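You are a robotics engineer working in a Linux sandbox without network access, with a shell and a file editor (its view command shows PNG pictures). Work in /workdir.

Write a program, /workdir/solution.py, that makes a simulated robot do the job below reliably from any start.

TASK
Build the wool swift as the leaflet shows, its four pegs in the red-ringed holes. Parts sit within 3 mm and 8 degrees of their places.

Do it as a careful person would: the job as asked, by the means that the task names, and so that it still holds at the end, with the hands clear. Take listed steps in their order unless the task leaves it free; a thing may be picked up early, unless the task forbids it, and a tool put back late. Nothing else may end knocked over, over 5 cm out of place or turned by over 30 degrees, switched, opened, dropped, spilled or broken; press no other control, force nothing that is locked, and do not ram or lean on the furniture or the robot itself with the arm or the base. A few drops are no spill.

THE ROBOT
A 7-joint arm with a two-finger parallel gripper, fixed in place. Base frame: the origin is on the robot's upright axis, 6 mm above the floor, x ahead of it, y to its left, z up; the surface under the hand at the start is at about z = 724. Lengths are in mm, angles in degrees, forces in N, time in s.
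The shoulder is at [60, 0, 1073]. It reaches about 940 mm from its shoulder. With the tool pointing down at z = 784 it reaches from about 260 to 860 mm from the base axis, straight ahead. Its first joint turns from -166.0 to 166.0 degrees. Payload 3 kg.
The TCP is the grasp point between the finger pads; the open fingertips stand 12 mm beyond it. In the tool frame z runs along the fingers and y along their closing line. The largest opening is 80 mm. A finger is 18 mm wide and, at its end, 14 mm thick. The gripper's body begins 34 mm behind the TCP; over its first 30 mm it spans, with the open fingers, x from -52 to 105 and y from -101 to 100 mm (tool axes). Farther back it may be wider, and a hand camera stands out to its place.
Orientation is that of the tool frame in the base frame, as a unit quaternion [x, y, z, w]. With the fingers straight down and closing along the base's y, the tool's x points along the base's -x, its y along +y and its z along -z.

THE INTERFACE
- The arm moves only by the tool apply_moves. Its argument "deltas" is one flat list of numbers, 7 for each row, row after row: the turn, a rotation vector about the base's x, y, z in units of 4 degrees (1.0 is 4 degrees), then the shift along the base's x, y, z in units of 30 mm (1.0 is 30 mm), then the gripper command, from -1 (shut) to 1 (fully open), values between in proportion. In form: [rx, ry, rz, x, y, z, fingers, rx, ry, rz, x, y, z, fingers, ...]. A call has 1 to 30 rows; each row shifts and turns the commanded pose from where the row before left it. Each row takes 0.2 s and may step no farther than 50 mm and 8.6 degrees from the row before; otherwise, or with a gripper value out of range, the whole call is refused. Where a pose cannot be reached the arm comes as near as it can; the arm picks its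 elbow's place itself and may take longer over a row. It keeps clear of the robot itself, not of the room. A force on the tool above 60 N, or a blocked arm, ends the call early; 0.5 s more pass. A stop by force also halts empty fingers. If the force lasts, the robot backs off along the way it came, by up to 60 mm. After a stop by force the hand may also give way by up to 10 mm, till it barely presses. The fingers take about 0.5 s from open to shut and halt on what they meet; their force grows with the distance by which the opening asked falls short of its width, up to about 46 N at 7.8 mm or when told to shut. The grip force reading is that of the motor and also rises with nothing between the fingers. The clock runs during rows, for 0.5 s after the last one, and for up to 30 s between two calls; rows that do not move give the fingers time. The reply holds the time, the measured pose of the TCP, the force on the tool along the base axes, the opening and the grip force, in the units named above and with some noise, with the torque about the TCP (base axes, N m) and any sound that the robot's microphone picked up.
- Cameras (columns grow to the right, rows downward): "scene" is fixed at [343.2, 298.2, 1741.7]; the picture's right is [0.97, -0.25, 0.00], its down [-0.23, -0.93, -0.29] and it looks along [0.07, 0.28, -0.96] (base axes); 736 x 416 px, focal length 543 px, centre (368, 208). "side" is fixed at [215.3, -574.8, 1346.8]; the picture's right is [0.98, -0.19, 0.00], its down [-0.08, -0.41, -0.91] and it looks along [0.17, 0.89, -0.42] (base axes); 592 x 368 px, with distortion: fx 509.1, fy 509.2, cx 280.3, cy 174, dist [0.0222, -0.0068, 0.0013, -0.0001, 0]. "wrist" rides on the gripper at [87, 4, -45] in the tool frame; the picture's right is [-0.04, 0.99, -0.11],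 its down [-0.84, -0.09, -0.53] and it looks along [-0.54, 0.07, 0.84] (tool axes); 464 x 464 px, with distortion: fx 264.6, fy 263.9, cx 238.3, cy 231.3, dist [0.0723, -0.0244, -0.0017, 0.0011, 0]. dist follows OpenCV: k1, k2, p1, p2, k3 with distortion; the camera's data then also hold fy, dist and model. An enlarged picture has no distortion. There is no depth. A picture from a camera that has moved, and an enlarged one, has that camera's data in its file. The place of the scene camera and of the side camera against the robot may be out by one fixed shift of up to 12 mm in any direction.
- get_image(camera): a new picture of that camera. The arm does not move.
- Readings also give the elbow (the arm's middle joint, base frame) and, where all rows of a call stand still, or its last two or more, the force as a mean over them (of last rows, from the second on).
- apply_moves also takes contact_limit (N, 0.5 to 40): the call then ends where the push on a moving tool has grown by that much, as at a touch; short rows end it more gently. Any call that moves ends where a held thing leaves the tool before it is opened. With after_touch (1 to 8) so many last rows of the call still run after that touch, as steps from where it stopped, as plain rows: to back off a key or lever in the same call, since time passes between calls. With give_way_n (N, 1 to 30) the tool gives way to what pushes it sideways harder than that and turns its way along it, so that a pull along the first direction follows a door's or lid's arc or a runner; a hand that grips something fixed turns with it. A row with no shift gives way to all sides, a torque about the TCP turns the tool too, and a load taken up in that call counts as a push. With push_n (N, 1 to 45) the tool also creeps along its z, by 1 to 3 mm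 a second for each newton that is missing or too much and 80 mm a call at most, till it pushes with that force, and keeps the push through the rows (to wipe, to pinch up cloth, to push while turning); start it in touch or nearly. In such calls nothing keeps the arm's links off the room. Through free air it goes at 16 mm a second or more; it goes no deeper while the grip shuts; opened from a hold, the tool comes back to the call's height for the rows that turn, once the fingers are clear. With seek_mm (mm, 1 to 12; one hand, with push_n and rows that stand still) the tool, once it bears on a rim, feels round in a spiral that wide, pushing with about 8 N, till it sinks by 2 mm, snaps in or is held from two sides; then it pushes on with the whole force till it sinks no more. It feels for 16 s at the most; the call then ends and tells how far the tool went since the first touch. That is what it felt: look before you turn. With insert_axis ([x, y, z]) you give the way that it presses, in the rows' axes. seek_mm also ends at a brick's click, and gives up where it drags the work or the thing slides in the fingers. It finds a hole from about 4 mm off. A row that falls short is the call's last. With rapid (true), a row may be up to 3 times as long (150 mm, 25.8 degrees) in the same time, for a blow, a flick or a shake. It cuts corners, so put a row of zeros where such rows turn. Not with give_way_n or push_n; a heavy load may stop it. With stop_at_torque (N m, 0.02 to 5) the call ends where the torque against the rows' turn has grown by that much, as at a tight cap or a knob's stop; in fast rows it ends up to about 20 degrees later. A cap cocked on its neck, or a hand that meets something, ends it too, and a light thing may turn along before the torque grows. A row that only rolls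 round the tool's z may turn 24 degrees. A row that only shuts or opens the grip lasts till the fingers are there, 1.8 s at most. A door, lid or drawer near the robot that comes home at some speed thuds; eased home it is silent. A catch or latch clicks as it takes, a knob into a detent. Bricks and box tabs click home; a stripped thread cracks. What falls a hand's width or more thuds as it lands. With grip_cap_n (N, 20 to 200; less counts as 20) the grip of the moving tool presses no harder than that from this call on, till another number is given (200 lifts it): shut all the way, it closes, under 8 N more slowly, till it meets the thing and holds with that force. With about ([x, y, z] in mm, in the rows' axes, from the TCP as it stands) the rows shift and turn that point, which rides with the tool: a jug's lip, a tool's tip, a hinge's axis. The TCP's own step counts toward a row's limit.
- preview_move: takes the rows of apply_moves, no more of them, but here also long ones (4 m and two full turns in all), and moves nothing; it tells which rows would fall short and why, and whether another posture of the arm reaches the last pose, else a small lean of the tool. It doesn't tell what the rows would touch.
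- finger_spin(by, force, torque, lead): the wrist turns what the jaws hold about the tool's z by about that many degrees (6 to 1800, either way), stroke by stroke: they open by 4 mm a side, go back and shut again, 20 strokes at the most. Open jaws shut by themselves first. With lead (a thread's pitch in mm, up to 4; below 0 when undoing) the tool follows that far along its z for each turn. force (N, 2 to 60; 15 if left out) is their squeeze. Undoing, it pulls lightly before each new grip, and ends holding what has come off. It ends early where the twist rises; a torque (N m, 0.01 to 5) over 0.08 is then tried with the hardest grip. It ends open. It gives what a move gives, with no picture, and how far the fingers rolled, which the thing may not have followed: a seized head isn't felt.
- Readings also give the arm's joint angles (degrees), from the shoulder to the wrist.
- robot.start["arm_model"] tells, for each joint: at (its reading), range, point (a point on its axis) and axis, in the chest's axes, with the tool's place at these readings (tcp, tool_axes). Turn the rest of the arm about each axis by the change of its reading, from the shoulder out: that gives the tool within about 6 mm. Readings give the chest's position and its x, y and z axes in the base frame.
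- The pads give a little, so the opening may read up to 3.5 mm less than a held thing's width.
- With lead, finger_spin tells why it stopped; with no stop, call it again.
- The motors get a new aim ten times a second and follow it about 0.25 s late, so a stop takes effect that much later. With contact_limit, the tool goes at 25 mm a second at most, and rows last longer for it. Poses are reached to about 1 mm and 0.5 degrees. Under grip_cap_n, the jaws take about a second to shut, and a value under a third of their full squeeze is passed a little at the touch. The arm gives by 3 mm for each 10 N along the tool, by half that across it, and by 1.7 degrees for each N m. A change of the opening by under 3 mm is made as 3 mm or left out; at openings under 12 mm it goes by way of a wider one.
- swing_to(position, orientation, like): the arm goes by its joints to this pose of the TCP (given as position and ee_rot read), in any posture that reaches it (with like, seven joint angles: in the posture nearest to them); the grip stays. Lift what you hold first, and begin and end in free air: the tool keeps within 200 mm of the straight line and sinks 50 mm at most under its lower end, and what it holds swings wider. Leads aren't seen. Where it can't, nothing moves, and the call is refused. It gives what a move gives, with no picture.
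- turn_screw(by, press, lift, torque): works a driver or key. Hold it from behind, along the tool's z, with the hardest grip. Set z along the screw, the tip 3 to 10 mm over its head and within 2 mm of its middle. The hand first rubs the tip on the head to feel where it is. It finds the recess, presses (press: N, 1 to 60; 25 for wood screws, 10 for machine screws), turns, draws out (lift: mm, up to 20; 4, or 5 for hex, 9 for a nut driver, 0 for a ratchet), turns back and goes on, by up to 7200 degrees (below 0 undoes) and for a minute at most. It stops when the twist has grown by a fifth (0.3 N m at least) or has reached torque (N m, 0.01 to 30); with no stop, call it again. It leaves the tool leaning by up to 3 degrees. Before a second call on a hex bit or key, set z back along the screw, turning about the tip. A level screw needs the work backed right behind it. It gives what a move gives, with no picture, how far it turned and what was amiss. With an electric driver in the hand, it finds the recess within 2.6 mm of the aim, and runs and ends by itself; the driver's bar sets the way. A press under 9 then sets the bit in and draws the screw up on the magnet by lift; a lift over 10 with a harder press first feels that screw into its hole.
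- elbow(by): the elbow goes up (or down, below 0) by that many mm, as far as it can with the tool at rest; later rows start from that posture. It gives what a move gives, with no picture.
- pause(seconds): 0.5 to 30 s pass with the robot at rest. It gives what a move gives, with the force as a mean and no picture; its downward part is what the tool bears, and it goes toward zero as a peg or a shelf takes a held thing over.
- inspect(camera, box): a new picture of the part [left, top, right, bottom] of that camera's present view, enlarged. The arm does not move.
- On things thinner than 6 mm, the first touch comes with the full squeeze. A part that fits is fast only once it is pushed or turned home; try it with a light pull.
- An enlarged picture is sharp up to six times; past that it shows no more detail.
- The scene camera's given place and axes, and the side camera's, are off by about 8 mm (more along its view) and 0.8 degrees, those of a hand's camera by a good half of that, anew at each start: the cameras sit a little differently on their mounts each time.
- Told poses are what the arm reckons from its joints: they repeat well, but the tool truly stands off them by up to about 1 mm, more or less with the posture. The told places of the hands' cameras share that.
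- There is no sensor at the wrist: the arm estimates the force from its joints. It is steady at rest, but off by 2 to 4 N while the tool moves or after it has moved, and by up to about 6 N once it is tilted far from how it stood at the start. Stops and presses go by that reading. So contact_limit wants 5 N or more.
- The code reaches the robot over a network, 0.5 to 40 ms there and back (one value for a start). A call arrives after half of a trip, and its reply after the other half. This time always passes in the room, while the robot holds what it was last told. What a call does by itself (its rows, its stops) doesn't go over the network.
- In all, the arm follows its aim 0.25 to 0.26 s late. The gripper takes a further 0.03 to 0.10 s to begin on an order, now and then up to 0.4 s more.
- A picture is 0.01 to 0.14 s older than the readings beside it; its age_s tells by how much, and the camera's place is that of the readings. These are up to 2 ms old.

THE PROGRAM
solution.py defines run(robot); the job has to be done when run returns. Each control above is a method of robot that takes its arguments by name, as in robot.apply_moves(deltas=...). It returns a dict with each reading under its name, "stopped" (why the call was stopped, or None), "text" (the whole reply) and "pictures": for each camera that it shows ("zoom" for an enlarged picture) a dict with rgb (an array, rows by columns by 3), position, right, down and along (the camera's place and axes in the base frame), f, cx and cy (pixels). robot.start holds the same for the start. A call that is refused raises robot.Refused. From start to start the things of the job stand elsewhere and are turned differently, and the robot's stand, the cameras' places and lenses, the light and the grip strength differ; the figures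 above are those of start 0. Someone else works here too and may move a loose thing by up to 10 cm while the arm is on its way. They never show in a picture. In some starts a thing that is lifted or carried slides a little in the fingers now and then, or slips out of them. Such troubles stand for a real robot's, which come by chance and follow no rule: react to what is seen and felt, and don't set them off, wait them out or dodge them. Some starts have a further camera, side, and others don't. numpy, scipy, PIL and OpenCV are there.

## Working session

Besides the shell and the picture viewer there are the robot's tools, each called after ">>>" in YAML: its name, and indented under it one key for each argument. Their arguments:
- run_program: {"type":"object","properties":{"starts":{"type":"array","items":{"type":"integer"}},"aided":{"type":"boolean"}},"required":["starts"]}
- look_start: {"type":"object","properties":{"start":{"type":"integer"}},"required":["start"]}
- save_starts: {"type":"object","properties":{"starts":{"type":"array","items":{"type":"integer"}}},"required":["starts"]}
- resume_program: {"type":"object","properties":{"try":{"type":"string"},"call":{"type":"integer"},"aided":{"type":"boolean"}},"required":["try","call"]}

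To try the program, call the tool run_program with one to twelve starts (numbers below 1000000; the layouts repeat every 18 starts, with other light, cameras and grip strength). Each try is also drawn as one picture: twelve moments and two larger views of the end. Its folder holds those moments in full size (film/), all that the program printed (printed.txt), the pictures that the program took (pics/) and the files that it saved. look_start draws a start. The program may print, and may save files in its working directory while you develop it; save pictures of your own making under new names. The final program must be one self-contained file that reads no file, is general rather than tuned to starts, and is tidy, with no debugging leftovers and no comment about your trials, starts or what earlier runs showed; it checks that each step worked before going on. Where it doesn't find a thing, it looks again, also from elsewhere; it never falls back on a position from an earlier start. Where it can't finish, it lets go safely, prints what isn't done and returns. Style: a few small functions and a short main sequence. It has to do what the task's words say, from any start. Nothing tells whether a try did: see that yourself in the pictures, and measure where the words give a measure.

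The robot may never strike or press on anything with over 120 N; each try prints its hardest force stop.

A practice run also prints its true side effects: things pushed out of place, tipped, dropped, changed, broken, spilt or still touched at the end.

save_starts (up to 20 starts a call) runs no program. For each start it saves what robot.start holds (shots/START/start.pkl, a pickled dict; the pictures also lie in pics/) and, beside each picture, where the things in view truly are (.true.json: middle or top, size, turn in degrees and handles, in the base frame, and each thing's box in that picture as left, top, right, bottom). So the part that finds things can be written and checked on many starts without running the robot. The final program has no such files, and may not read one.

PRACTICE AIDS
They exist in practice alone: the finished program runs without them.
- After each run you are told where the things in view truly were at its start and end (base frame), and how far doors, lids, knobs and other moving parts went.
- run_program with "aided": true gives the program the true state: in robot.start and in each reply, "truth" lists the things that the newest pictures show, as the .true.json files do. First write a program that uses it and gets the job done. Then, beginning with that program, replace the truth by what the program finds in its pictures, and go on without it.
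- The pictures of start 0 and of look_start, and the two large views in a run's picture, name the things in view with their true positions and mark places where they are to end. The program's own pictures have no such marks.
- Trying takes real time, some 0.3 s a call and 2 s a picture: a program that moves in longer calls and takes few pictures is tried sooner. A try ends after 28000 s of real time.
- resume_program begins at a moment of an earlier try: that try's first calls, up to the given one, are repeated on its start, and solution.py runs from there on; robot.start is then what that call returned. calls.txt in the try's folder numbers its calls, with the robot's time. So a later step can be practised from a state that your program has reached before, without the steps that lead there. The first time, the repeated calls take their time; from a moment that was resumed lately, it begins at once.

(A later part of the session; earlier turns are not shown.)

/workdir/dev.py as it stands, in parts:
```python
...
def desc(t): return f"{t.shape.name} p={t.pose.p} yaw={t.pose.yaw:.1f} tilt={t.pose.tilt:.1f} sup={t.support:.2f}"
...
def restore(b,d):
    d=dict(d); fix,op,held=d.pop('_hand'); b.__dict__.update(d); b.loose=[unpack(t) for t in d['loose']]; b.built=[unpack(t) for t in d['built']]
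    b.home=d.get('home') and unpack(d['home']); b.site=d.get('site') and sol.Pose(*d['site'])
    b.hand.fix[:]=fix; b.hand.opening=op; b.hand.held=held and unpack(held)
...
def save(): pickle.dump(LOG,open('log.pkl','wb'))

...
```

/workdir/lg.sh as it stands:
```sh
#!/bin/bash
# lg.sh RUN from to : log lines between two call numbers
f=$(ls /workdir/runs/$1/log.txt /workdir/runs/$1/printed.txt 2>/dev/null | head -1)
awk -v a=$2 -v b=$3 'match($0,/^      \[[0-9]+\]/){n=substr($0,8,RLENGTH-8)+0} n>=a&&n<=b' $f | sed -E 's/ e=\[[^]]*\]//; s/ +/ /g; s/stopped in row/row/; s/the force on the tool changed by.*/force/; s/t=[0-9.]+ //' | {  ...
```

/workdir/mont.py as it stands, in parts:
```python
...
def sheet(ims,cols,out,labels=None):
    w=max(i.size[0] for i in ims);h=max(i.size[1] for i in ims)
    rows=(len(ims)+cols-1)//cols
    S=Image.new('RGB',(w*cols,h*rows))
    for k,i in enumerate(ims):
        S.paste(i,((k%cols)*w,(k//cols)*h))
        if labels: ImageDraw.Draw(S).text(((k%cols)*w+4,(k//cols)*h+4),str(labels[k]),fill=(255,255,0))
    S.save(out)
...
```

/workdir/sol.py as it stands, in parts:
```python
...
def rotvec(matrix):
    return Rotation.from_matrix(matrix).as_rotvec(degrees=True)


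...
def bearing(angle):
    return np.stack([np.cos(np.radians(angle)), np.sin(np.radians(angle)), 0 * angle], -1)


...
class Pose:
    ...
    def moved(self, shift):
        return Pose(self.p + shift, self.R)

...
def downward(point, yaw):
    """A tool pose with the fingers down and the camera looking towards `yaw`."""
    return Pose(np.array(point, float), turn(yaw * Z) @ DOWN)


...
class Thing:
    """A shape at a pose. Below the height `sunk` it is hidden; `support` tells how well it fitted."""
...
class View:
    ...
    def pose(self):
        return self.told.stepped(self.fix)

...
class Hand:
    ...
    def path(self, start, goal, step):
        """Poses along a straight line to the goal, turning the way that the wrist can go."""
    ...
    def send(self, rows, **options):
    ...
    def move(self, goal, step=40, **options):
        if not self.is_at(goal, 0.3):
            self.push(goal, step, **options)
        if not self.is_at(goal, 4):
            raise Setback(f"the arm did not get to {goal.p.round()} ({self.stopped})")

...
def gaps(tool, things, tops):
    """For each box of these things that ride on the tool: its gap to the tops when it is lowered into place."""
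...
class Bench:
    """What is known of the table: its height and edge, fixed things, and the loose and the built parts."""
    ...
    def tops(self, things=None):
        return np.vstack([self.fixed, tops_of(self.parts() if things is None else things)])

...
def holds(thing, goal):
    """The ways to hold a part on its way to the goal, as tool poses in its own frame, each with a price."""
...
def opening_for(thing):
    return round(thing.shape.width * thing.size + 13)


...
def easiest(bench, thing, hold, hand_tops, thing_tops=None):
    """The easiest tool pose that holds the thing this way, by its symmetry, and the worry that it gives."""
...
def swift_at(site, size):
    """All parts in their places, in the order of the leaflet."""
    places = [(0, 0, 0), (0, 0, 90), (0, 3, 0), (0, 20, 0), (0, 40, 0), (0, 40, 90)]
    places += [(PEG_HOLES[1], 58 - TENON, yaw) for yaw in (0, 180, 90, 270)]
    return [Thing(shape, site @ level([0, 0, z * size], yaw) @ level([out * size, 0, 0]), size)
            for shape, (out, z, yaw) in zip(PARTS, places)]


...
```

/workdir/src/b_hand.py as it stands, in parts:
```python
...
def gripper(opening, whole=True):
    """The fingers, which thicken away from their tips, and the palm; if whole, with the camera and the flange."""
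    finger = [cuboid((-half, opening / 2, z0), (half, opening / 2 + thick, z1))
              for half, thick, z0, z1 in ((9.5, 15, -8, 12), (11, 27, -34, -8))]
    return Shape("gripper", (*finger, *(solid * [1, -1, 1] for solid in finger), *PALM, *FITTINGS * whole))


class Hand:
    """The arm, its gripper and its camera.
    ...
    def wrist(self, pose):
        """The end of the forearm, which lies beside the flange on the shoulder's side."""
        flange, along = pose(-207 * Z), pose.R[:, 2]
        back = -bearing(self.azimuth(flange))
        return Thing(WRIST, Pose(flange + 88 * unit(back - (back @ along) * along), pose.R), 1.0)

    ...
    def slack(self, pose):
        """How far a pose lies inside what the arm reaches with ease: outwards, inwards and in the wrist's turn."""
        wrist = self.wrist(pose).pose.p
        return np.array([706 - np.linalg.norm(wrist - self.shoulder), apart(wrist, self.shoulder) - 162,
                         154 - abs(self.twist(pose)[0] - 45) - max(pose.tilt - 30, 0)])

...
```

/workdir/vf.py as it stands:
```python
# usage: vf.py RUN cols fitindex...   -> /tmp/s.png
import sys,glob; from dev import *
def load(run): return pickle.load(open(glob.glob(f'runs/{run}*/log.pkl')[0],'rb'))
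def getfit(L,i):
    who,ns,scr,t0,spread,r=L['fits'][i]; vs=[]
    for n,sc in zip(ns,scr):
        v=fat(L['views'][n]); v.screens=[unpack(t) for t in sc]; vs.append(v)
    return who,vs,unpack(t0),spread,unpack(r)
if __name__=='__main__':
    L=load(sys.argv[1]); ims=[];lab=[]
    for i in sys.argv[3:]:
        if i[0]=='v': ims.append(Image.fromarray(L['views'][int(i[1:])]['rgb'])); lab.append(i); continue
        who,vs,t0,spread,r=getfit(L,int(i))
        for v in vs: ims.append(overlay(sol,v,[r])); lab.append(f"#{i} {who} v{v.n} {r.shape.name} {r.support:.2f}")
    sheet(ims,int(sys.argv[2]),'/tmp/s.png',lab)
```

>>> run_program:
  starts: [3,13,9,17,18,19,20,22,23,24,25,34]

```text
start 3: the program ran to its end; ended at 638 s after 458 calls; force stops 0; side effects: none; picture: runs/019_start3/film.png
truly, at the start (base frame, mm): 
truly, at the end (base frame, mm): swift base bar middle [436.0, 384.0, 734.0], turned -19.0 degrees; swift cross bar middle [436.0, 384.0, 734.0], turned 71.0 degrees; steel spindle middle [436.0, 384.0, 761.0], turned -8.0 degrees; swift spacer disc middle [436.0, 385.0, 754.0], turned -72.0 degrees; swift arm middle [436.0, 384.0, 773.0], turned -20.0 degrees; swift arm middle [436.0, 384.0, 773.0], turned 70.0 degrees; swift peg middle [389.0, 253.0, 820.0], turned 43.0 degrees; swift peg middle [483.0, 515.0, 820.0], turned 2.0 degrees; swift peg middle [305.0, 431.0, 820.0], turned -53.0 degrees; swift peg middle [568.0, 337.0, 820.0], turned -28.0 degrees
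built 10 misfit 0.7 | 99:there is no room to take and fit spindle | 127:there is no room to take and fit spindle | 155:spindle is not where it was | 224:spacer disc slipped | 278:lower arm slipped

start 13: the program ran to its end; ended at 706 s after 475 calls; force stops 0; side effects: none; picture: runs/019_start13/film.png
truly, at the start (base frame, mm): 
truly, at the end (base frame, mm): 
built 2 misfit 0.5 | 125:spindle is not where it was | 143:spindle is not where it was | 162:spindle is not where it was | 181:spindle is not where it was | 224:there is no room to take and fit spindle | 249:there is no room to take and fit spindle | 274:there is no room to take and fit spindle | 292:spindle is not where it was | 317:there is no room to take and fit spindle | 372:there is no room to take and fit spindle | 397:there is no room to take and fit spindle | 422:there is no room to take and fit spindle | 446:there is no room to take and fit spindle | 471:there is no room to take and fit spindle

start 9: the program ran to its end; ended at 805 s after 555 calls; force stops 0; side effects: none; picture: runs/019_start9/film.png
truly, at the start (base frame, mm): 
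truly, at the end (base frame, mm): swift base bar middle [580.0, -1.0, 744.0], turned -40.0 degrees; swift cross bar middle [580.0, 0.0, 744.0], turned -130.0 degrees; steel spindle middle [580.0, -1.0, 771.0], turned -52.0 degrees; swift spacer disc middle [580.0, -1.0, 764.0], turned 42.0 degrees; swift arm middle [580.0, -1.0, 783.0], turned -40.0 degrees; swift arm middle [580.0, -1.0, 783.0], turned -130.0 degrees; swift peg middle [491.0, -106.0, 829.0], turned -1.0 degrees; swift peg middle [669.0, 103.0, 829.0], turned -46.0 degrees; swift peg middle [684.0, -90.0, 829.0], turned -92.0 degrees; swift peg middle [476.0, 88.0, 829.0], turned -97.0 degrees
built 10 misfit 0.8 | 124:there is no room to take and fit spindle | 152:there is no room to take and fit spindle | 179:there is no room to take and fit spindle | 207:there is no room to take and fit spindle | 256:there is no room to take and fit spindle | 283:there is no room to take and fit spindle | 311:there is no room to take and fit spindle

start 17: the program ran to its end; ended at 547 s after 354 calls; force stops 0; side effects: none; picture: runs/019_start17/film.png
truly, at the start (base frame, mm): 
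truly, at the end (base frame, mm): 
built 1 misfit 0 | 78:there is no room to take and fit cross bar | 96:there is no room to take and fit cross bar | 116:there is no room to take and fit cross bar | 136:there is no room to take and fit cross bar | 186:there is no room to take and fit cross bar | 205:there is no room to take and fit cross bar | 225:there is no room to take and fit cross bar | 245:there is no room to take and fit cross bar | 295:there is no room to take and fit cross bar | 314:there is no room to take and fit cross bar | 332:there is no room to take and fit cross bar | 350:there is no room to take and fit cross bar

start 18: the program ran to its end; ended at 404 s after 296 calls; force stops 0; side effects: none; picture: runs/019_start18/film.png
truly, at the start (base frame, mm): swift base bar middle [377.0, 530.0, 734.0], turned 121.0 degrees; swift cross bar middle [354.0, 363.0, 734.0], turned 135.0 degrees; steel spindle middle [632.0, 271.0, 762.0], turned -40.0 degrees; swift spacer disc middle [553.0, 228.0, 734.0], turned -149.0 degrees; swift arm middle [284.0, 745.0, 733.0], turned 49.0 degrees; swift arm middle [188.0, 817.0, 733.0], turned 56.0 degrees; swift peg middle [663.0, 369.0, 782.0], turned -44.0 degrees; swift peg middle [700.0, 333.0, 782.0], turned -44.0 degrees; swift peg middle [700.0, 408.0, 782.0], turned -44.0 degrees; swift peg middle [737.0, 372.0, 782.0], turned -44.0 degrees
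truly, at the end (base frame, mm): swift base bar middle [377.0, 529.0, 734.0], turned 121.0 degrees; swift cross bar middle [377.0, 529.0, 734.0], turned 31.0 degrees; steel spindle middle [377.0, 528.0, 761.0], turned -7.0 degrees; swift spacer disc middle [377.0, 528.0, 754.0], turned -118.0 degrees; swift arm middle [377.0, 528.0, 772.0], turned -59.0 degrees; swift arm middle [377.0, 528.0, 772.0], turned -149.0 degrees; swift peg middle [448.0, 409.0, 819.0], turned -28.0 degrees; swift peg middle [306.0, 646.0, 819.0], turned 52.0 degrees; swift peg middle [259.0, 456.0, 819.0], turned 78.0 degrees; swift peg middle [495.0, 599.0, 819.0], turned -12.0 degrees
built 10 misfit 1.0 |

start 19: the program ran to its end; ended at 746 s after 512 calls; force stops 0; side effects: none; picture: runs/019_start19/film.png
truly, at the start (base frame, mm): 
truly, at the end (base frame, mm): swift base bar middle [352.0, 507.0, 739.0], turned -52.0 degrees; swift cross bar middle [352.0, 507.0, 739.0], turned -142.0 degrees; steel spindle middle [352.0, 507.0, 766.0], turned -11.0 degrees; swift spacer disc middle [353.0, 508.0, 759.0], turned -38.0 degrees; swift arm middle [352.0, 507.0, 777.0], turned -53.0 degrees; swift arm middle [352.0, 507.0, 777.0], turned -143.0 degrees; swift peg middle [242.0, 423.0, 824.0], turned 79.0 degrees; swift peg middle [462.0, 590.0, 824.0], turned 4.0 degrees; swift peg middle [436.0, 397.0, 824.0], turned -25.0 degrees; swift peg middle [269.0, 616.0, 824.0], turned -49.0 degrees
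built 10 misfit 1.2 | 95:there is no room to take and fit spindle | 121:there is no room to take and fit spindle | 149:there is no room to take and fit spindle | 176:spindle is not where it was | 221:there is no room to take and fit spindle | 242:spindle is not where it was | 269:there is no room to take and fit spindle | 342:spacer disc has shifted in fingers

start 20: the program ran to its end; ended at 726 s after 502 calls; force stops 0; side effects: none; picture: runs/019_start20/film.png
truly, at the start (base frame, mm): 
truly, at the end (base frame, mm): swift base bar middle [433.0, 507.0, 737.0], turned -86.0 degrees; swift cross bar middle [433.0, 507.0, 737.0], turned 4.0 degrees; steel spindle middle [433.0, 507.0, 762.0], turned -7.0 degrees; swift spacer disc middle [433.0, 507.0, 756.0], turned -99.0 degrees; swift arm middle [433.0, 508.0, 774.0], turned 94.0 degrees; swift arm middle [433.0, 508.0, 774.0], turned -176.0 degrees; swift peg middle [565.0, 518.0, 818.0], turned -28.0 degrees; swift peg middle [301.0, 498.0, 818.0], turned -103.0 degrees; swift peg middle [423.0, 639.0, 818.0], turned -6.0 degrees; swift peg middle [443.0, 376.0, 818.0], turned -29.0 degrees
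built 10 misfit 0.9 | 101:there is no room to take and fit spindle | 125:there is no room to take and fit spindle | 150:there is no room to take and fit spindle | 174:there is no room to take and fit spindle | 223:there is no room to take and fit spindle | 242:spindle is not where it was | 261:spindle is not where it was

start 22: the program ran to its end; ended at 436 s after 310 calls; force stops 0; side effects: none; picture: runs/019_start22/film.png
truly, at the start (base frame, mm): swift base bar middle [306.0, 540.0, 733.0], turned 109.0 degrees; swift cross bar middle [491.0, 625.0, 733.0], turned -67.0 degrees; steel spindle middle [592.0, 242.0, 760.0], turned -46.0 degrees; swift spacer disc middle [569.0, 380.0, 733.0], turned -140.0 degrees; swift arm middle [260.0, 757.0, 732.0], turned 53.0 degrees; swift arm middle [105.0, 786.0, 732.0], turned 42.0 degrees; swift peg middle [635.0, 351.0, 781.0], turned -27.0 degrees; swift peg middle [678.0, 290.0, 781.0], turned -46.0 degrees; swift peg middle [665.0, 380.0, 781.0], turned -54.0 degrees; swift peg middle [717.0, 328.0, 781.0], turned -46.0 degrees
truly, at the end (base frame, mm): swift base bar middle [306.0, 540.0, 733.0], turned 109.0 degrees; swift cross bar middle [305.0, 541.0, 733.0], turned -161.0 degrees; steel spindle middle [306.0, 541.0, 759.0], turned -14.0 degrees; swift spacer disc middle [306.0, 540.0, 752.0], turned -41.0 degrees; swift arm middle [305.0, 541.0, 771.0], turned -71.0 degrees; swift arm middle [306.0, 541.0, 771.0], turned -161.0 degrees; swift peg middle [175.0, 495.0, 818.0], turned 12.0 degrees; swift peg middle [260.0, 671.0, 818.0], turned 4.0 degrees; swift peg middle [437.0, 586.0, 818.0], turned -20.0 degrees; swift peg middle [351.0, 410.0, 818.0], turned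 -111.0 degrees
built 10 misfit 0.9 |

start 23: the program ran to its end; ended at 709 s after 457 calls; force stops 0; side effects: none; picture: runs/019_start23/film.png
truly, at the start (base frame, mm): swift base bar middle [799.0, -63.0, 746.0], turned 46.0 degrees; swift cross bar middle [717.0, 365.0, 746.0], turned 171.0 degrees; steel spindle middle [568.0, -340.0, 773.0], turned -95.0 degrees; swift spacer disc middle [729.0, -471.0, 746.0], turned -41.0 degrees; swift arm middle [708.0, 264.0, 745.0], turned 7.0 degrees; swift arm middle [481.0, -272.0, 745.0], turned 82.0 degrees; swift peg middle [666.0, -323.0, 793.0], turned -95.0 degrees; swift peg middle [662.0, -373.0, 793.0], turned -95.0 degrees; swift peg middle [719.0, -327.0, 793.0], turned -95.0 degrees; swift peg middle [715.0, -377.0, 793.0], turned -95.0 degrees
truly, at the end (base frame, mm): swift base bar middle [680.0, 1.0, 746.0], turned -30.0 degrees; swift cross bar middle [679.0, 1.0, 746.0], turned 60.0 degrees; steel spindle middle [568.0, -340.0, 773.0], turned -95.0 degrees; swift spacer disc middle [729.0, -471.0, 746.0], turned -41.0 degrees; swift arm middle [708.0, 264.0, 745.0], turned 7.0 degrees; swift arm middle [481.0, -272.0, 745.0], turned 82.0 degrees; swift peg middle [666.0, -323.0, 793.0], turned -95.0 degrees; swift peg middle [662.0, -373.0, 793.0], turned -95.0 degrees; swift peg middle [719.0, -327.0, 793.0], turned -95.0 degrees; swift peg middle [715.0, -377.0, 793.0], turned -95.0 degrees
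built 2 misfit 0.6 | 76:fingers missed base bar | 146:there is no room to take and fit spindle | 168:spindle is not where it was | 193:there is no room to take and fit spindle | 215:spindle is not where it was | 259:spindle is not where it was | 278:spindle is not where it was | 297:spindle is not where it was | 315:spindle is not where it was | 334:spindle is not where it was | 378:spindle is not where it was | 397:spindle is not where it was | 416:spindle is not where it was | 434:spindle is not where it was | 453:spindle is not where it was

start 24: the program ran to its end; ended at 708 s after 492 calls; force stops 0; side effects: none; picture: runs/019_start24/film.png
truly, at the start (base frame, mm): 
truly, at the end (base frame, mm): swift base bar middle [382.0, 516.0, 747.0], turned -132.0 degrees; swift cross bar middle [382.0, 516.0, 747.0], turned -42.0 degrees; steel spindle middle [382.0, 516.0, 773.0], turned -20.0 degrees; swift spacer disc middle [382.0, 516.0, 766.0], turned 48.0 degrees; swift arm middle [382.0, 516.0, 785.0], turned 48.0 degrees; swift arm middle [382.0, 517.0, 785.0], turned -42.0 degrees; swift peg middle [486.0, 425.0, 832.0], turned -33.0 degrees; swift peg middle [278.0, 609.0, 832.0], turned -78.0 degrees; swift peg middle [290.0, 413.0, 832.0], turned -18.0 degrees; swift peg middle [474.0, 620.0, 832.0], turned -63.0 degrees
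built 10 misfit 0.8 | 82:cross bar slipped | 125:there is no room to take and fit spindle | 149:there is no room to take and fit spindle | 174:there is no room to take and fit spindle | 198:there is no room to take and fit spindle | 247:there is no room to take and fit spindle

start 25: the program ran to its end; ended at 739 s after 487 calls; force stops 0; side effects: none; picture: runs/019_start25/film.png
truly, at the start (base frame, mm): swift base bar middle [369.0, 482.0, 742.0], turned -145.0 degrees; swift cross bar middle [526.0, 295.0, 742.0], turned 59.0 degrees; steel spindle middle [582.0, 177.0, 768.0], turned -51.0 degrees; swift spacer disc middle [595.0, 36.0, 742.0], turned -72.0 degrees; swift arm middle [304.0, 694.0, 741.0], turned 33.0 degrees; swift arm middle [181.0, 757.0, 741.0], turned 44.0 degrees; swift peg middle [642.0, 257.0, 787.0], turned -51.0 degrees; swift peg middle [673.0, 219.0, 787.0], turned -51.0 degrees; swift peg middle [682.0, 289.0, 787.0], turned -51.0 degrees; swift peg middle [713.0, 252.0, 787.0], turned -51.0 degrees
truly, at the end (base frame, mm): swift base bar middle [369.0, 482.0, 742.0], turned -145.0 degrees; swift cross bar middle [368.0, 483.0, 742.0], turned 125.0 degrees; steel spindle middle [582.0, 177.0, 768.0], turned -51.0 degrees; swift spacer disc middle [595.0, 36.0, 742.0], turned -72.0 degrees; swift arm middle [304.0, 694.0, 741.0], turned 33.0 degrees; swift arm middle [181.0, 757.0, 741.0], turned 44.0 degrees; swift peg middle [642.0, 257.0, 787.0], turned -51.0 degrees; swift peg middle [673.0, 219.0, 787.0], turned -51.0 degrees; swift peg middle [682.0, 289.0, 787.0], turned -51.0 degrees; swift peg middle [713.0, 252.0, 787.0], turned -51.0 degrees
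built 2 misfit 0.6 | 113:there is no room to take and fit spindle | 139:there is no room to take and fit spindle | 164:there is no room to take and fit spindle | 188:there is no room to take and fit spindle | 237:there is no room to take and fit spindle | 256:spindle is not where it was | 283:there is no room to take and fit spindle | 308:there is no room to take and fit spindle | 332:there is no room to take and fit spindle | 381:spindle is not where it was | 409:there is no room to take and fit spindle | 434:there is no room to take and fit spindle | 458:there is no room to take and fit spindle | 483:there is no room to take and fit spindle

start 34: the program ran to its end; ended at 1397 s after 929 calls; force stops 0; side effects: none; picture: runs/019_start34/film.png
truly, at the start (base frame, mm): 
truly, at the end (base frame, mm): swift base bar middle [480.0, 440.0, 748.0], turned 50.0 degrees; swift cross bar middle [480.0, 440.0, 748.0], turned -40.0 degrees; steel spindle middle [480.0, 440.0, 776.0], turned -29.0 degrees; swift spacer disc middle [479.0, 440.0, 768.0], turned 95.0 degrees; swift arm middle [480.0, 441.0, 788.0], turned -131.0 degrees; swift arm middle [480.0, 441.0, 788.0], turned -41.0 degrees; swift peg middle [574.0, 548.0, 836.0], turned -74.0 degrees; swift peg middle [386.0, 333.0, 836.0], turned -29.0 degrees; swift peg middle [601.0, 433.0, 747.0], turned 54.0 degrees; swift peg middle [370.0, 534.0, 836.0], turned -15.0 degrees
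built 9 misfit 1.5 | 123:spindle is not where it was | 147:there is no room to take and fit spindle | 171:there is no room to take and fit spindle | 196:there is no room to take and fit spindle | 239:spindle is not where it was | 438:peg slipped | 484:there is no room to take and fit peg | 521:there is no room to take and fit peg | 551:there is no room to take and fit peg | 589:there is no room to take and fit peg | 623:there is no room to take and fit peg | 654:there is no room to take and fit peg | 690:there is no room to take and fit peg | 721:there is no room to take and fit peg | 751:there is no room to take and fit peg | 785:there is no room to take and fit peg | 816:there is no room to take and fit peg | 852:there is no room to take and fit peg | 889:there is no room to take and fit peg | 925:there is no room to take and fit peg
```

```bash
cd /workdir && grep -h 'find_lying' runs/019*/log.txt | sed -E 's/.*\] (peg|spindle) .*sup=([0-9.]+).*/\1 \2/' | awk '{k=$1" "int($2*10)/10; c[k]++} END{for(k in c) print k,c[k]}' | sort | tr '\n' ';'; echo; for s in 13 25 23; do grep -E 'find_lying' runs/019_start$s/log.txt | grep -E 'sup=0\.[6-9]' | head -2 | cut -c1-150; done; ./lg.sh 019_start23 68 78; ./lg.sh 019_start34 432 484 | grep -v 'find_standing' | cut -c1-170
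```

```text
peg 0.1 9;peg 0.2 86;peg 0.3 13;peg 0.4 28;peg 0.6 13;peg 0.7 1;peg 0.9 14;spindle 0.1 5;spindle 0.2 47;spindle 0.3 71;spindle 0.4 176;spindle 0.5 167;spindle 0.6 56;
   fit#28 find_lying [57, 59, 61] spindle p=[593.95 329.31 735.21] yaw=16.1 tilt=90.0 sup=0.60 d=[ 0.01 -0.17 -1.9 ] [-1.79 -0.    0.  ]
   fit#54 find_lying [137, 139, 141] spindle p=[294.75 433.56 735.23] yaw=151.1 tilt=90.0 sup=0.61 d=[-0.02 -5.98  1.72] [ 1.03 -0.   -0.  ]
   fit#29 find_lying [56, 58, 60] spindle p=[666.54 305.91 736.44] yaw=-168.9 tilt=90.0 sup=0.64 d=[ 0.09 -4.23  6.54] [1.02 0.   0.  ]
   fit#30 find_lying [56, 58, 60] spindle p=[617.29 266.   736.44] yaw=11.1 tilt=90.0 sup=0.64 d=[ 0.09  5.32 -6.54] [0.94 0.   0.  ]
   fit#28 find_lying [58, 60, 62] spindle p=[ 727.67 -401.56  740.22] yaw=148.6 tilt=90.0 sup=0.61 d=[ 0.05  6.46 -8.63] [ 2.32 -0.    0.  ]
   fit#115 find_lying [240, 242, 244] spindle p=[ 638.62 -133.56  740.28] yaw=28.6 tilt=90.0 sup=0.60 d=[-0.01 -6.77 -0.16] [-2.68  0.   -0.  ]
 [69] apply n=12 p=[829.6, -32.2, 861.2] F=[0.3, -0.4, -1.6] w=79.7 
 fit#35 sight [70] base bar p=[799.49 -62.56 735.95] yaw=45.4 tilsup=0.99 d=[0.12 0.03 0.01] [0. 0. 0.08]
 [71] apply n=2 p=[829.6, -32.4, 861.2] F=[0.3, -0.3, -1.6] w=55.8 
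 [72] apply n=3 p=[830.1, -32.8, 786.5] F=[-0.2, -1.2, -0.8] w=55.8 
 [73] apply {'contact_limit': 10} n=10 p=[829.8, -32.7, 751.1] F=[0.2, -0.7, 0.2] w=55.8 
 [74] apply n=2 p=[829.7, -32.7, 751.1] F=[0.2, -0.8, 0.2] w=0.0 
 [75] apply n=2 p=[829.7, -32.7, 751.1] F=[0.2, -0.8, 0.2] w=56.4 
 [76] apply n=5 p=[828.9, -32.6, 791.2] F=[-0.2, -0.8, -0.9] w=56.4 
Setback with the base bar: the fingers missed the base bar
== call 76: step 0 base bar
 [77] apply n=8 p=[821.2, -31.7, 1066.7] F=[-0.7, -0.8, 0.0] w=56.4 
 [78] apply n=2 p=[821.2, -31.8, 1066.6] F=[-0.8, -0.9, 0.2] w=80.1 
 [432] apply n=2 p=[751.3, 337.1, 879.9] F=[-0.5, -0.8, 0.8] w=35.4 
 [433] apply {'contact_limit': 10} n=10 p=[751.1, 338.0, 844.8] F=[0.7, -0.4, 0.6] w=35.4 
 [434] apply n=2 p=[751.1, 338.0, 844.9] F=[0.5, -0.3, 0.8] w=21.3 
 [435] apply {'contact_limit': 20} n=7 p=[751.1, 337.7, 874.7] F=[0.8, 0.1, 0.7] w=21.3 
 fit#249 regard_held [436] peg p=[751.16 336.77 771.95] yaw=-30.0 tilsup=0.88 d=[-0.17 -0.02 0.25] [ 0.02 -0.02 -0. ]
 [437] apply n=3 p=[751.0, 337.5, 905.0] F=[-0.3, -0.2, 1.1] w=21.3 
 [438] apply n=16 p=[619.8, 423.4, 911.1] F=[-0.6, -0.5, 1.8] w=0.0 STOP row 7: the held thing left the tool; the commanded pose is 
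Setback with the peg: the peg slipped out of the fingers
== call 438: step 8 peg
 [439] apply n=5 p=[619.6, 422.9, 1068.4] F=[-0.2, 0.3, 0.8] w=0.0 
 [440] apply n=2 p=[619.5, 422.8, 1067.8] F=[0.1, -0.4, 0.9] w=79.3 
 [441] apply n=7 p=[475.2, 314.2, 1207.6] F=[0.4, 0.7, -0.2] w=79.3 
 [443] apply n=8 p=[573.3, 81.9, 1208.0] F=[-0.1, 0.5, -0.6] w=79.3 
 [445] apply n=14 p=[278.0, 472.5, 1207.9] F=[0.7, -1.4, 0.2] w=79.3 
 [447] apply n=8 p=[32.5, 518.7, 1207.5] F=[0.5, -0.2, -0.3] w=79.3 
 [448] swing {'position': [32.5, 518.7, 1207.5], 'like': [93.05684779341378, -8.9, 0, 107.5, 0, 80.3, -3.0], 'orientation': [0.7253722114412051, -0.6883532158228264, 0.00
 [450] apply n=18 p=[637.9, 414.5, 945.1] F=[-0.4, 0.8, -0.7] w=79.3 
 [452] apply n=10 p=[635.0, 435.2, 945.7] F=[0.1, 0.9, 2.5] w=79.3 
 [454] apply n=10 p=[617.1, 442.6, 945.8] F=[-1.1, 0.9, 2.1] w=79.3 
 fit#258 find_lying [451, 453, 455] peg p=[553.28 463.57 745.39] yaw=-32.5 tilsup=0.65 d=[0.08 0.15 0.57] [ 0.11 -0. -0. ]
 fit#259 find_lying [451, 453, 455] peg p=[648.27 403.86 745.2 ] yaw=147.5 tilsup=0.96 d=[ 0.18 -0.83 -1.75] [-0.71 -0. -0. ]
 fit#260 find_lying [451, 453, 455] peg p=[743.17 367.14 745.4 ] yaw=-117.5 tilsup=0.26 d=[ 0.02 -4.24 -0.57] [4.79 0. 0. ]
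 fit#261 find_lying [451, 453, 455] peg p=[691.04 267.94 745.4 ] yaw=62.5 tilsup=0.19 d=[ 0.03 4.67 -0.46] [-3.46 0. 0. ]
 [456] apply n=8 p=[787.2, 297.6, 904.9] F=[0.1, -0.6, 1.3] w=79.3 
 fit#262 sight [457] peg p=[787.69 298.23 741.94] yaw=0.0 tilsup=0.95 d=[0.43 0.1 0.03] [0. 0. 0.]
 [458] apply n=2 p=[787.1, 297.7, 904.8] F=[0.0, -0.5, 1.1] w=35.3 
 [459] apply n=2 p=[787.3, 297.9, 880.2] F=[0.4, 0.0, 1.1] w=35.3 
 [460] apply {'contact_limit': 10} n=10 p=[787.5, 298.4, 844.6] F=[-1.2, -1.2, 1.9] w=35.3 
 [461] apply n=2 p=[787.5, 298.4, 844.7] F=[-1.3, -1.2, 1.9] w=21.4 
 [462] apply {'contact_limit': 20} n=7 p=[787.6, 298.5, 875.0] F=[-1.2, -0.3, 0.6] w=21.4 
 fit#263 regard_held [463] peg p=[787.53 298.33 772.49] yaw=45.0 tilsup=0.92 d=[-0.48 0.13 0.03] [0.35 0.01 0. ]
 [464] apply n=3 p=[787.3, 298.2, 905.0] F=[-1.3, 0.5, 2.5] w=21.4 
 [465] apply n=19 p=[437.6, 541.3, 919.2] F=[0.2, -0.3, 0.9] w=21.4 
 [467] apply n=7 p=[311.3, 565.8, 918.9] F=[-0.2, -0.3, 0.0] w=21.3 
 fit#264 refit [466, 468] upper arm p=[479. 440.35 778.65] yaw=139.3 tilsup=0.99 d=[ 0.44 -0.16 -0.03] [ 0. -0.09 0.33]
 [469] apply n=4 p=[370.0, 533.7, 915.2] F=[-1.7, -0.6, 0.8] w=21.3 
 fit#265 regard_held [470] peg p=[370.83 533.17 812.36] yaw=79.1 tilsup=0.93 d=[-0.04 -0.13 -0.08] [-0.02 0.02 -0. ]
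 [471] apply n=3 p=[370.0, 534.0, 903.1] F=[-1.4, -1.1, 1.6] w=21.3 
 [472] apply {'contact_limit': 7} n=12 p=[369.7, 534.4, 884.2] F=[-0.3, -1.0, 1.7] w=21.3 
 [473] apply n=2 p=[371.0, 533.7, 884.3] F=[-0.8, -0.3, 2.0] w=21.3 
 [474] apply n=2 p=[371.0, 533.7, 884.3] F=[-0.8, -0.2, 2.0] w=21.3 
 [475] apply n=2 p=[369.5, 533.9, 884.0] F=[-0.2, -0.8, 1.5] w=21.3 
 [476] apply n=2 p=[369.5, 533.9, 884.0] F=[-0.5, -0.7, 1.6] w=35.3 
 [477] apply n=7 p=[369.5, 533.2, 923.8] F=[-0.8, -0.8, 0.4] w=35.3 
 [478] apply n=2 p=[369.5, 533.2, 923.7] F=[-0.8, -0.9, 0.5] w=80.0 
 [479] apply n=3 p=[437.0, 540.5, 963.8] F=[-0.4, 0.0, 0.5] w=80.0 
 [481] apply n=5 p=[309.4, 564.7, 963.7] F=[-0.5, 0.7, 1.1] w=80.0 
 fit#266 refit [480, 482] upper arm p=[479.09 440.31 778.53] yaw=139.4 tilsup=0.97 d=[-0.1 -0.03 -0.14] [0.01 0.11 0.09]
 fit#267 check_part [480, 482] peg p=[370.51 533.38 780.96] yaw=139.4 tilsup=0.93 d=[ 0.31 -0.01 0.25] [-0.13 -0.05 -0. ]
 misfit 0.38
== call 482: step 9 peg
 [483] apply n=10 p=[601.0, 433.5, 878.4] F=[-0.5, 0.5, 1.3] w=80.0 
 fit#268 sight [484] peg p=[648.35 403.68 745.2 ] yaw=147.5 tilsup=0.86 d=[-0. 0.11 -0.16] [0.08 0. 0. ]
Setback with the peg: there is no room to take and fit the peg
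== call 484: step 9 peg
```

```bash
cd /workdir && python3 vf.py 019_start34/ 3 259 && cp /tmp/s.png /tmp/a.png; python3 vf.py 019_start13/ 3 28 54 && python3 -c "
from PIL import Image
a=Image.open('/tmp/a.png'); b=Image.open('/tmp/s.png'); print(a.size,b.size)
c=Image.new('RGB',(a.width,a.height+b.height)); c.paste(a,(0,0)); c.paste(b,(0,a.height)); c.thumbnail((1100,1100)); c.save('/tmp/s.png')"
```

```text
Traceback (most recent call last):
  File "/workdir/vf.py", line 10, in <module>
    L=load(sys.argv[1]); ims=[];lab=[]
  File "/workdir/vf.py", line 3, in load
    def load(run): return pickle.load(open(glob.glob(f'runs/{run}*/log.pkl')[0],'rb'))
                                           ~~~~~~~~~~~~~~~~~~~~~~~~~~~~~~~~~^^^
IndexError: list index out of range
Traceback (most recent call last):
  File "/workdir/vf.py", line 10, in <module>
    L=load(sys.argv[1]); ims=[];lab=[]
  File "/workdir/vf.py", line 3, in load
    def load(run): return pickle.load(open(glob.glob(f'runs/{run}*/log.pkl')[0],'rb'))
                                           ~~~~~~~~~~~~~~~~~~~~~~~~~~~~~~~~~^^^
IndexError: list index out of range
```

View /tmp/s.png

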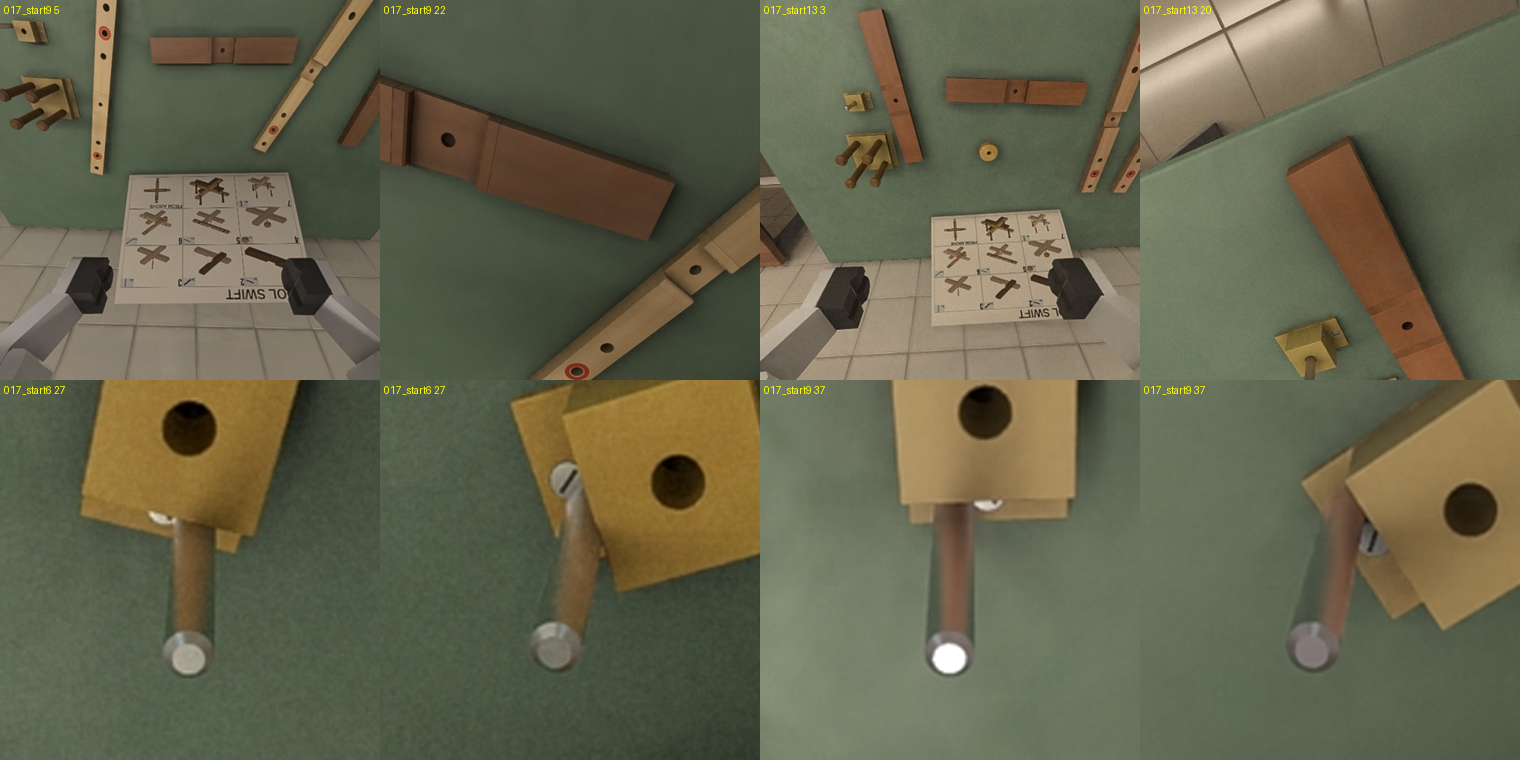

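```bash
cd /workdir && sed -i "s#glob.glob(f'runs/{run}\*/log.pkl')\[0\]#f'runs/{run}/log.pkl'#" vf.py && cat mont.py | head -20; python3 vf.py 019_start34 3 259 && cp /tmp/s.png /tmp/a.png; python3 vf.py 019_start13 3 28 54 && python3 -c "
from PIL import Image
a=Image.open('/tmp/a.png'); b=Image.open('/tmp/s.png'); print(a.size,b.size)
c=Image.new('RGB',(a.width,a.height+b.height)); c.paste(a,(0,0)); c.paste(b,(0,a.height)); c.thumbnail((1000,1000)); c.save('/tmp/s.png')"
```

```text
import pickle,sys,numpy as np
from PIL import Image,ImageDraw
def sheet(ims,cols,out,labels=None):
    w=max(i.size[0] for i in ims);h=max(i.size[1] for i in ims)
    rows=(len(ims)+cols-1)//cols
    S=Image.new('RGB',(w*cols,h*rows))
    for k,i in enumerate(ims):
        S.paste(i,((k%cols)*w,(k//cols)*h))
        if labels: ImageDraw.Draw(S).text(((k%cols)*w+4,(k//cols)*h+4),str(labels[k]),fill=(255,255,0))
    S.save(out)
if __name__=='__main__':
    D=[pickle.load(open(f'shots/{s}/start.pkl','rb')) for s in range(18)]
    for s,d in enumerate(D): print(s,d['position'],d['joint angles'],{k:(p['rgb'].shape,np.round(p['position']),round(p['f'])) for k,p in d['pictures'].items()})
    for j in range(3):
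        sheet([Image.fromarray(d['pictures']['scene']['rgb']) for d in D[j*6:j*6+6]],2,f'/tmp/sc{j}.png',list(range(j*6,j*6+6)))
(1392, 464) (1392, 928)
```

View /tmp/s.png

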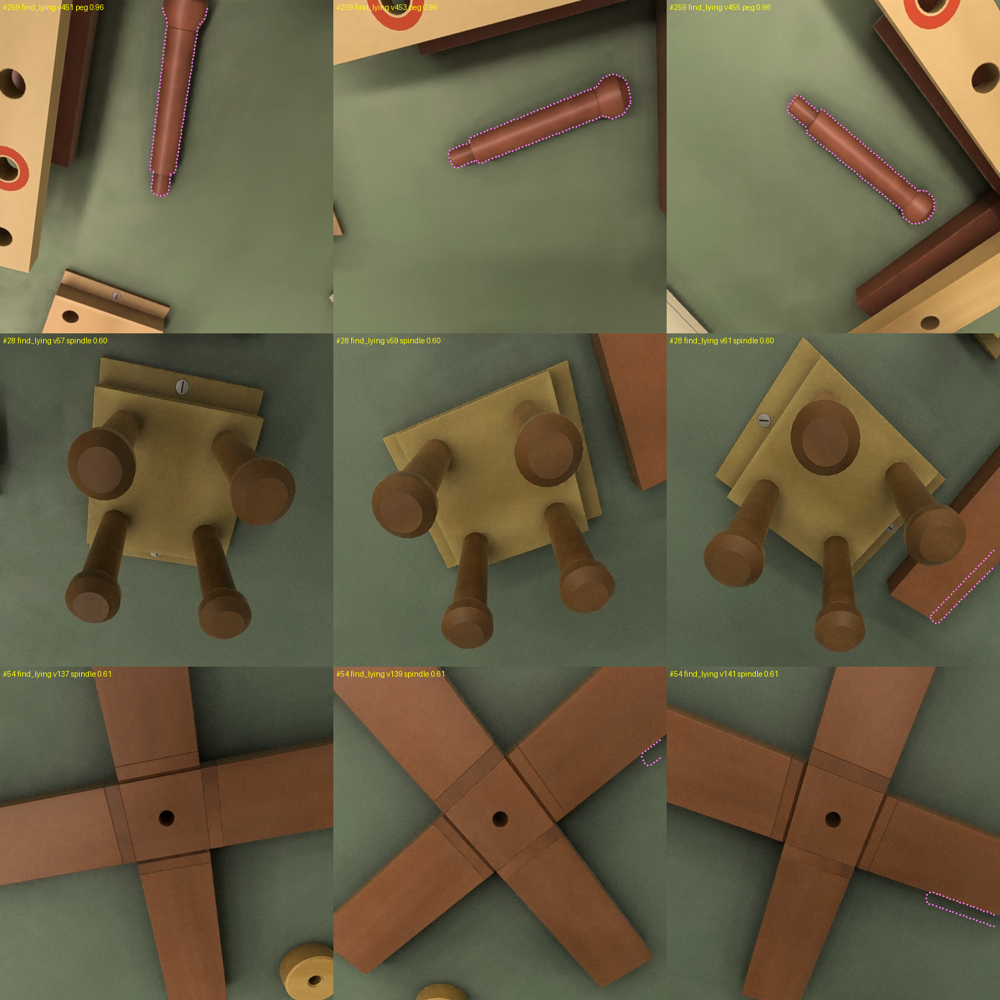

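```bash
cd /workdir && grep -E 'SITE|CAL' runs/019_start17/log.txt | cut -c1-150; cat > t14.py <<'E'
from vf import *
def bench_at(L,call):
    class R: start=L['start']
    b=sol.Bench(sol.Hand(R)); restore(b,[s for n,s in L['states'] if n==call][-1]); return b
def explain(b,thing,goal):
    rest=[t for t in b.loose if t is not thing]; tops=b.tops(rest+b.built)
    for hold,price in sol.holds(thing,goal):
        for nm,t in (('take',thing),('fit ',goal)):
            c,tool=sol.easiest(b,t,hold,tops,None if t is thing else b.tops(rest))
            print(nm,hold.p.round(),round(hold.tilt),round(c,1),b.hand.slack(tool).round(),sol.gaps(tool,[sol.Thing(sol.gripper(sol.opening_for(t)),tool,1.),b.hand.wrist(tool)],tops).round())
if __name__=='__main__':
    L=load(sys.argv[1]); n=next(n for n,s in L['states'] if len(s['loose'])==10); b=bench_at(L,n)
    for t in b.loose: print(desc(t))
    t=next(t for t in b.loose if t.shape is sol.CROSS_BAR); site=next(t.pose for t in b.loose if t.shape is sol.BASE_BAR)
    explain(b,t,sol.swift_at(site,b.size)[1])
E
python3 t14.py 019_start17; python3 -c "
from vf import *
L=load('019_start17'); ns=sorted(L['views'])[:4]; print(ns)
sheet([Image.open('runs/019_start17/plan.png').resize((464,464))]+[Image.fromarray(L['views'][n]['rgb']) for n in ns[:2]],3,'/tmp/s.png')"
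```

```text
   CAL upper arm p=[300.83 536.28 735.5 ] yaw=42.6 tilt=0.0 sup=0.99 size 1.0554 fix [ 2.53 -4.16  3.37  0.28  0.11 -0.46]
SITE [503.63 307.87 734.89] 106.68077562177136 104.84837768970363 17.31565022468567
SITE [503.9  307.83 735.02] 106.68170413952016 104.8674493153978 9.609587907791138
SITE [504.09 307.72 735.01] 106.68186469305674 774.5447565644374 5.048500061035156
lower arm p=[269.27 682.51 735.31] yaw=34.2 tilt=0.0 sup=0.98
upper arm p=[300.86 536.33 735.44] yaw=42.5 tilt=0.0 sup=0.98
cross bar p=[661.51 120.19 735.03] yaw=49.0 tilt=0.0 sup=0.96
peg p=[741.67  53.28 739.51] yaw=0.0 tilt=0.0 sup=0.86
peg p=[821.73  52.54 739.51] yaw=0.0 tilt=0.0 sup=0.87
peg p=[784.35  92.91 739.5 ] yaw=0.0 tilt=0.0 sup=0.87
peg p=[779.06  12.94 739.52] yaw=0.0 tilt=0.0 sup=0.87
spindle p=[691.68 -30.39 739.5 ] yaw=0.0 tilt=0.0 sup=0.70
spacer disc p=[424.93 122.4  735.5 ] yaw=0.0 tilt=0.0 sup=0.92
[3, 5, 8, 11]Traceback (most recent call last):
  File "/workdir/t14.py", line 14, in <module>
    t=next(t for t in b.loose if t.shape is sol.CROSS_BAR); site=next(t.pose for t in b.loose if t.shape is sol.BASE_BAR)
                                                                 ~~~~^^^^^^^^^^^^^^^^^^^^^^^^^^^^^^^^^^^^^^^^^^^^^^^^^^^^
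StopIteration
```

View /tmp/s.png

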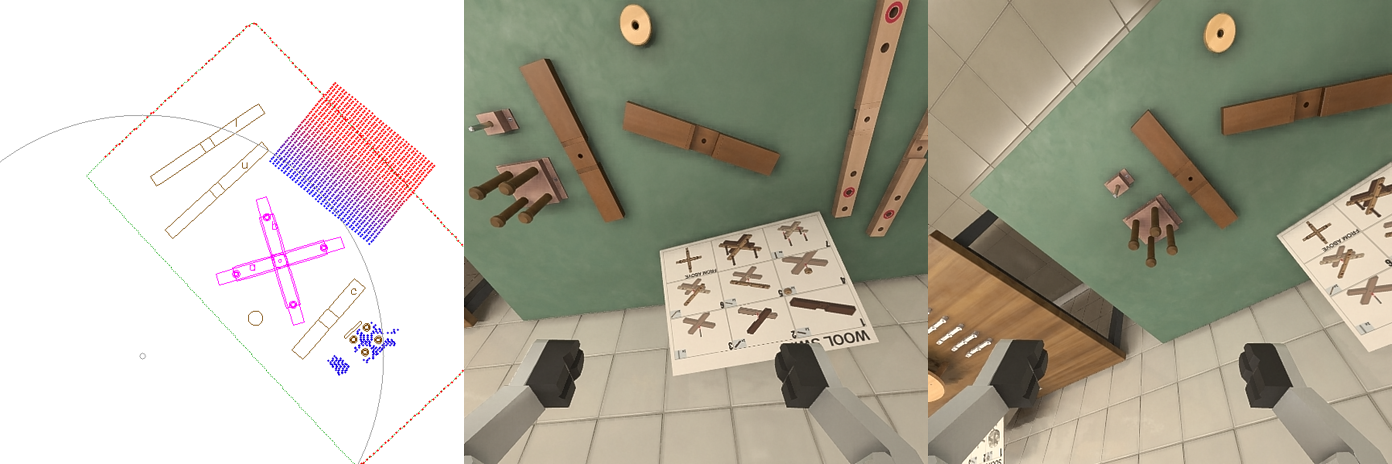

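```bash
cd /workdir && sed -i 's/if n==call\]\[-1\]/if n==call][k]/; s/def bench_at(L,call)/def bench_at(L,call,k=0)/' t14.py && python3 t14.py 019_start17 | tail -12;  python3 -c "
from t14 import *
L=load('019_start17'); n=next(n for n,s in L['states'] if len(s['loose'])==10); b=bench_at(L,n)
t=next(t for t in b.loose if t.shape is sol.CROSS_BAR); q=t.pose.inv()(b.fixed); q=q[np.abs(q[:,:2]).max(1)<110]; print(q[np.argsort(-q[:,1])][:8])"
```

```text
take [42.  0. 15.] 0 102.5 [135. 397. 144.] [40. 40. 32. 21. -4. 40. 40. 40.  2. 40.]
fit  [42.  0. 15.] 0 303.8 [200. 330.  92.] [ 9.  8.  9.  8. 27. 40. 40. 25. 40. 40.]
take [42.  0. 16.] 15 115.4 [231. 292. -21.] [30. 24. 40. 40.  8. 40. 40. 40. 17. 40.]
fit  [42.  0. 16.] 15 303.8 [151. 384.  92.] [ 6. 10.  6. 10. 33. 40. 40. 40. 40. 40.]
take [56.  0. 15.] 0 102.4 [124. 409. 144.] [40. 40. 33. 21. -3. 40. 40. 40.  2. 40.]
fit  [56.  0. 15.] 0 302.9 [187. 343.  93.] [23. 22. 23. 22. 27. 40. 40. 25. 40. 40.]
take [56.  0. 16.] 15 102.2 [ 80. 455. 144.] [40. 40. 33. 21. -3. 40. 40. 40.  4. 40.]
fit  [56.  0. 16.] 15 302.9 [137. 398.  93.] [20. 24. 20. 24. 37. 40. 40. 40. 40. 40.]
take [70.  0. 15.] 0 102.4 [112. 420. 143.] [40. 40. 33. 22. -3. 40. 40. 40.  3. 40.]
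fit  [70.  0. 15.] 0 302.8 [174. 357.  93.] [37. 36. 37. 36. 27. 40. 40. 25. 40. 40.]
take [70.  0. 16.] 15 102.0 [ 68. 467. 143.] [40. 40. 33. 22. -3. 40. 40. 40.  8. 40.]
fit  [70.  0. 16.] 15 302.8 [124. 411.  93.] [34. 38. 34. 38. 40. 40. 40. 40. 40. 40.]
[[ -9.28 -74.97  26.47]
 [ -3.64 -75.37  26.47]
 [  7.65 -76.16  26.47]
 [ 30.22 -77.73  26.47]
 [ 41.51 -78.52  26.47]
 [ 47.15 -78.92  26.47]
 [ 52.79 -79.31  26.47]
 [ 58.44 -79.71  26.47]]
```

```bash
cd /workdir && cat > solution.py <<'E'
import sys; sys.path.insert(0,'/workdir')
from sol import *
np.set_printoptions(precision=1,suppress=True,linewidth=200)
def run(robot):
    h=Hand(robot); last={}
    n0=h.note
    def note(r): n0(r); last.update(r)
    h.note=note
    for r in (400,550,700):
        p=(h.shoulder+r*bearing(70.))*[1,1,0]+800*Z
        for t0,d in ((195,8),(-105,-8)):
            h.move(downward(p+100*Z,70+t0)); g=downward(p,70+t0); h.move(g); out=[]
            for k in range(1,6):
                g=downward(p,70+t0+k*d)
                h.send([np.r_[rotvec(g.R@h.pose.R.T)/8,(g.p-h.pose.p)/60].clip(-2,2)]*2+[np.zeros(6)])
                out.append(f"{t0+k*d}: {np.linalg.norm(rotvec(g.R@h.pose.R.T)):.1f}/{np.linalg.norm(g.p-h.pose.p):.1f} j3={h.joints[2]:.0f} j7={h.joints[6]:.0f} ez={last['elbow'][2]:.0f}")
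            print(r,' | '.join(out))
            h.send([np.r_[0,0,-d/4,0,0,0]]*5+[np.zeros(6)]); h.move(h.pose.moved(100*Z))
E
```

```text
(no output)
```

>>> run_program:
  starts: [17]

```text
start 17: the program ran to its end; ended at 116 s after 60 calls; force stops 0; side effects: none; picture: runs/020_start17/film.png
truly, at the start (base frame, mm): 
truly, at the end (base frame, mm): 
400 203: 0.3/0.7 j3=-0 j7=-204 ez=1364 | 211: 0.1/0.9 j3=4 j7=-208 ez=1364 | 219: 0.3/1.0 j3=11 j7=-210 ez=1363 | 227: 0.3/0.8 j3=24 j7=-210 ez=1361 | 235: 0.2/0.2 j3=33 j7=-210 ez=1358
400 -113: 0.3/0.4 j3=125 j7=71 ez=1336 | -121: 0.3/0.3 j3=125 j7=79 ez=1335 | -129: 0.4/1.0 j3=124 j7=88 ez=1336 | -137: 0.2/1.0 j3=125 j7=96 ez=1336 | -145: 0.2/0.7 j3=124 j7=103 ez=1333
550 203: 0.2/0.1 j3=63 j7=-161 ez=1219 | 211: 0.2/0.5 j3=63 j7=-169 ez=1217 | 219: 0.2/0.8 j3=64 j7=-176 ez=1214 | 227: 0.2/0.8 j3=64 j7=-184 ez=1212 | 235: 0.4/0.6 j3=65 j7=-192 ez=1206
550 -113: 0.2/0.7 j3=6 j7=118 ez=1315 | -121: 0.2/0.7 j3=-4 j7=119 ez=1315 | -129: 0.2/0.9 j3=-13 j7=119 ez=1314 | -137: 0.2/1.3 j3=-25 j7=119 ez=1307 | -145: 0.3/1.5 j3=-36 j7=119 ez=1295
700 203: 0.5/0.7 j3=10 j7=-197 ez=1226 | 211: 0.3/0.5 j3=12 j7=-204 ez=1226 | 219: 0.2/0.6 j3=21 j7=-206 ez=1219 | 227: 0.1/0.4 j3=32 j7=-208 ez=1207 | 235: 0.1/0.2 j3=50 j7=-208 ez=1173
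700 -113: 0.5/0.2 j3=-2 j7=112 ez=1228 | -121: 0.3/0.2 j3=-9 j7=115 ez=1227 | -129: 0.3/0.1 j3=-18 j7=119 ez=1222 | -137: 0.2/0.4 j3=-32 j7=118 ez=1207 | -145: 0.2/0.2 j3=-49 j7=118 ez=1174
```

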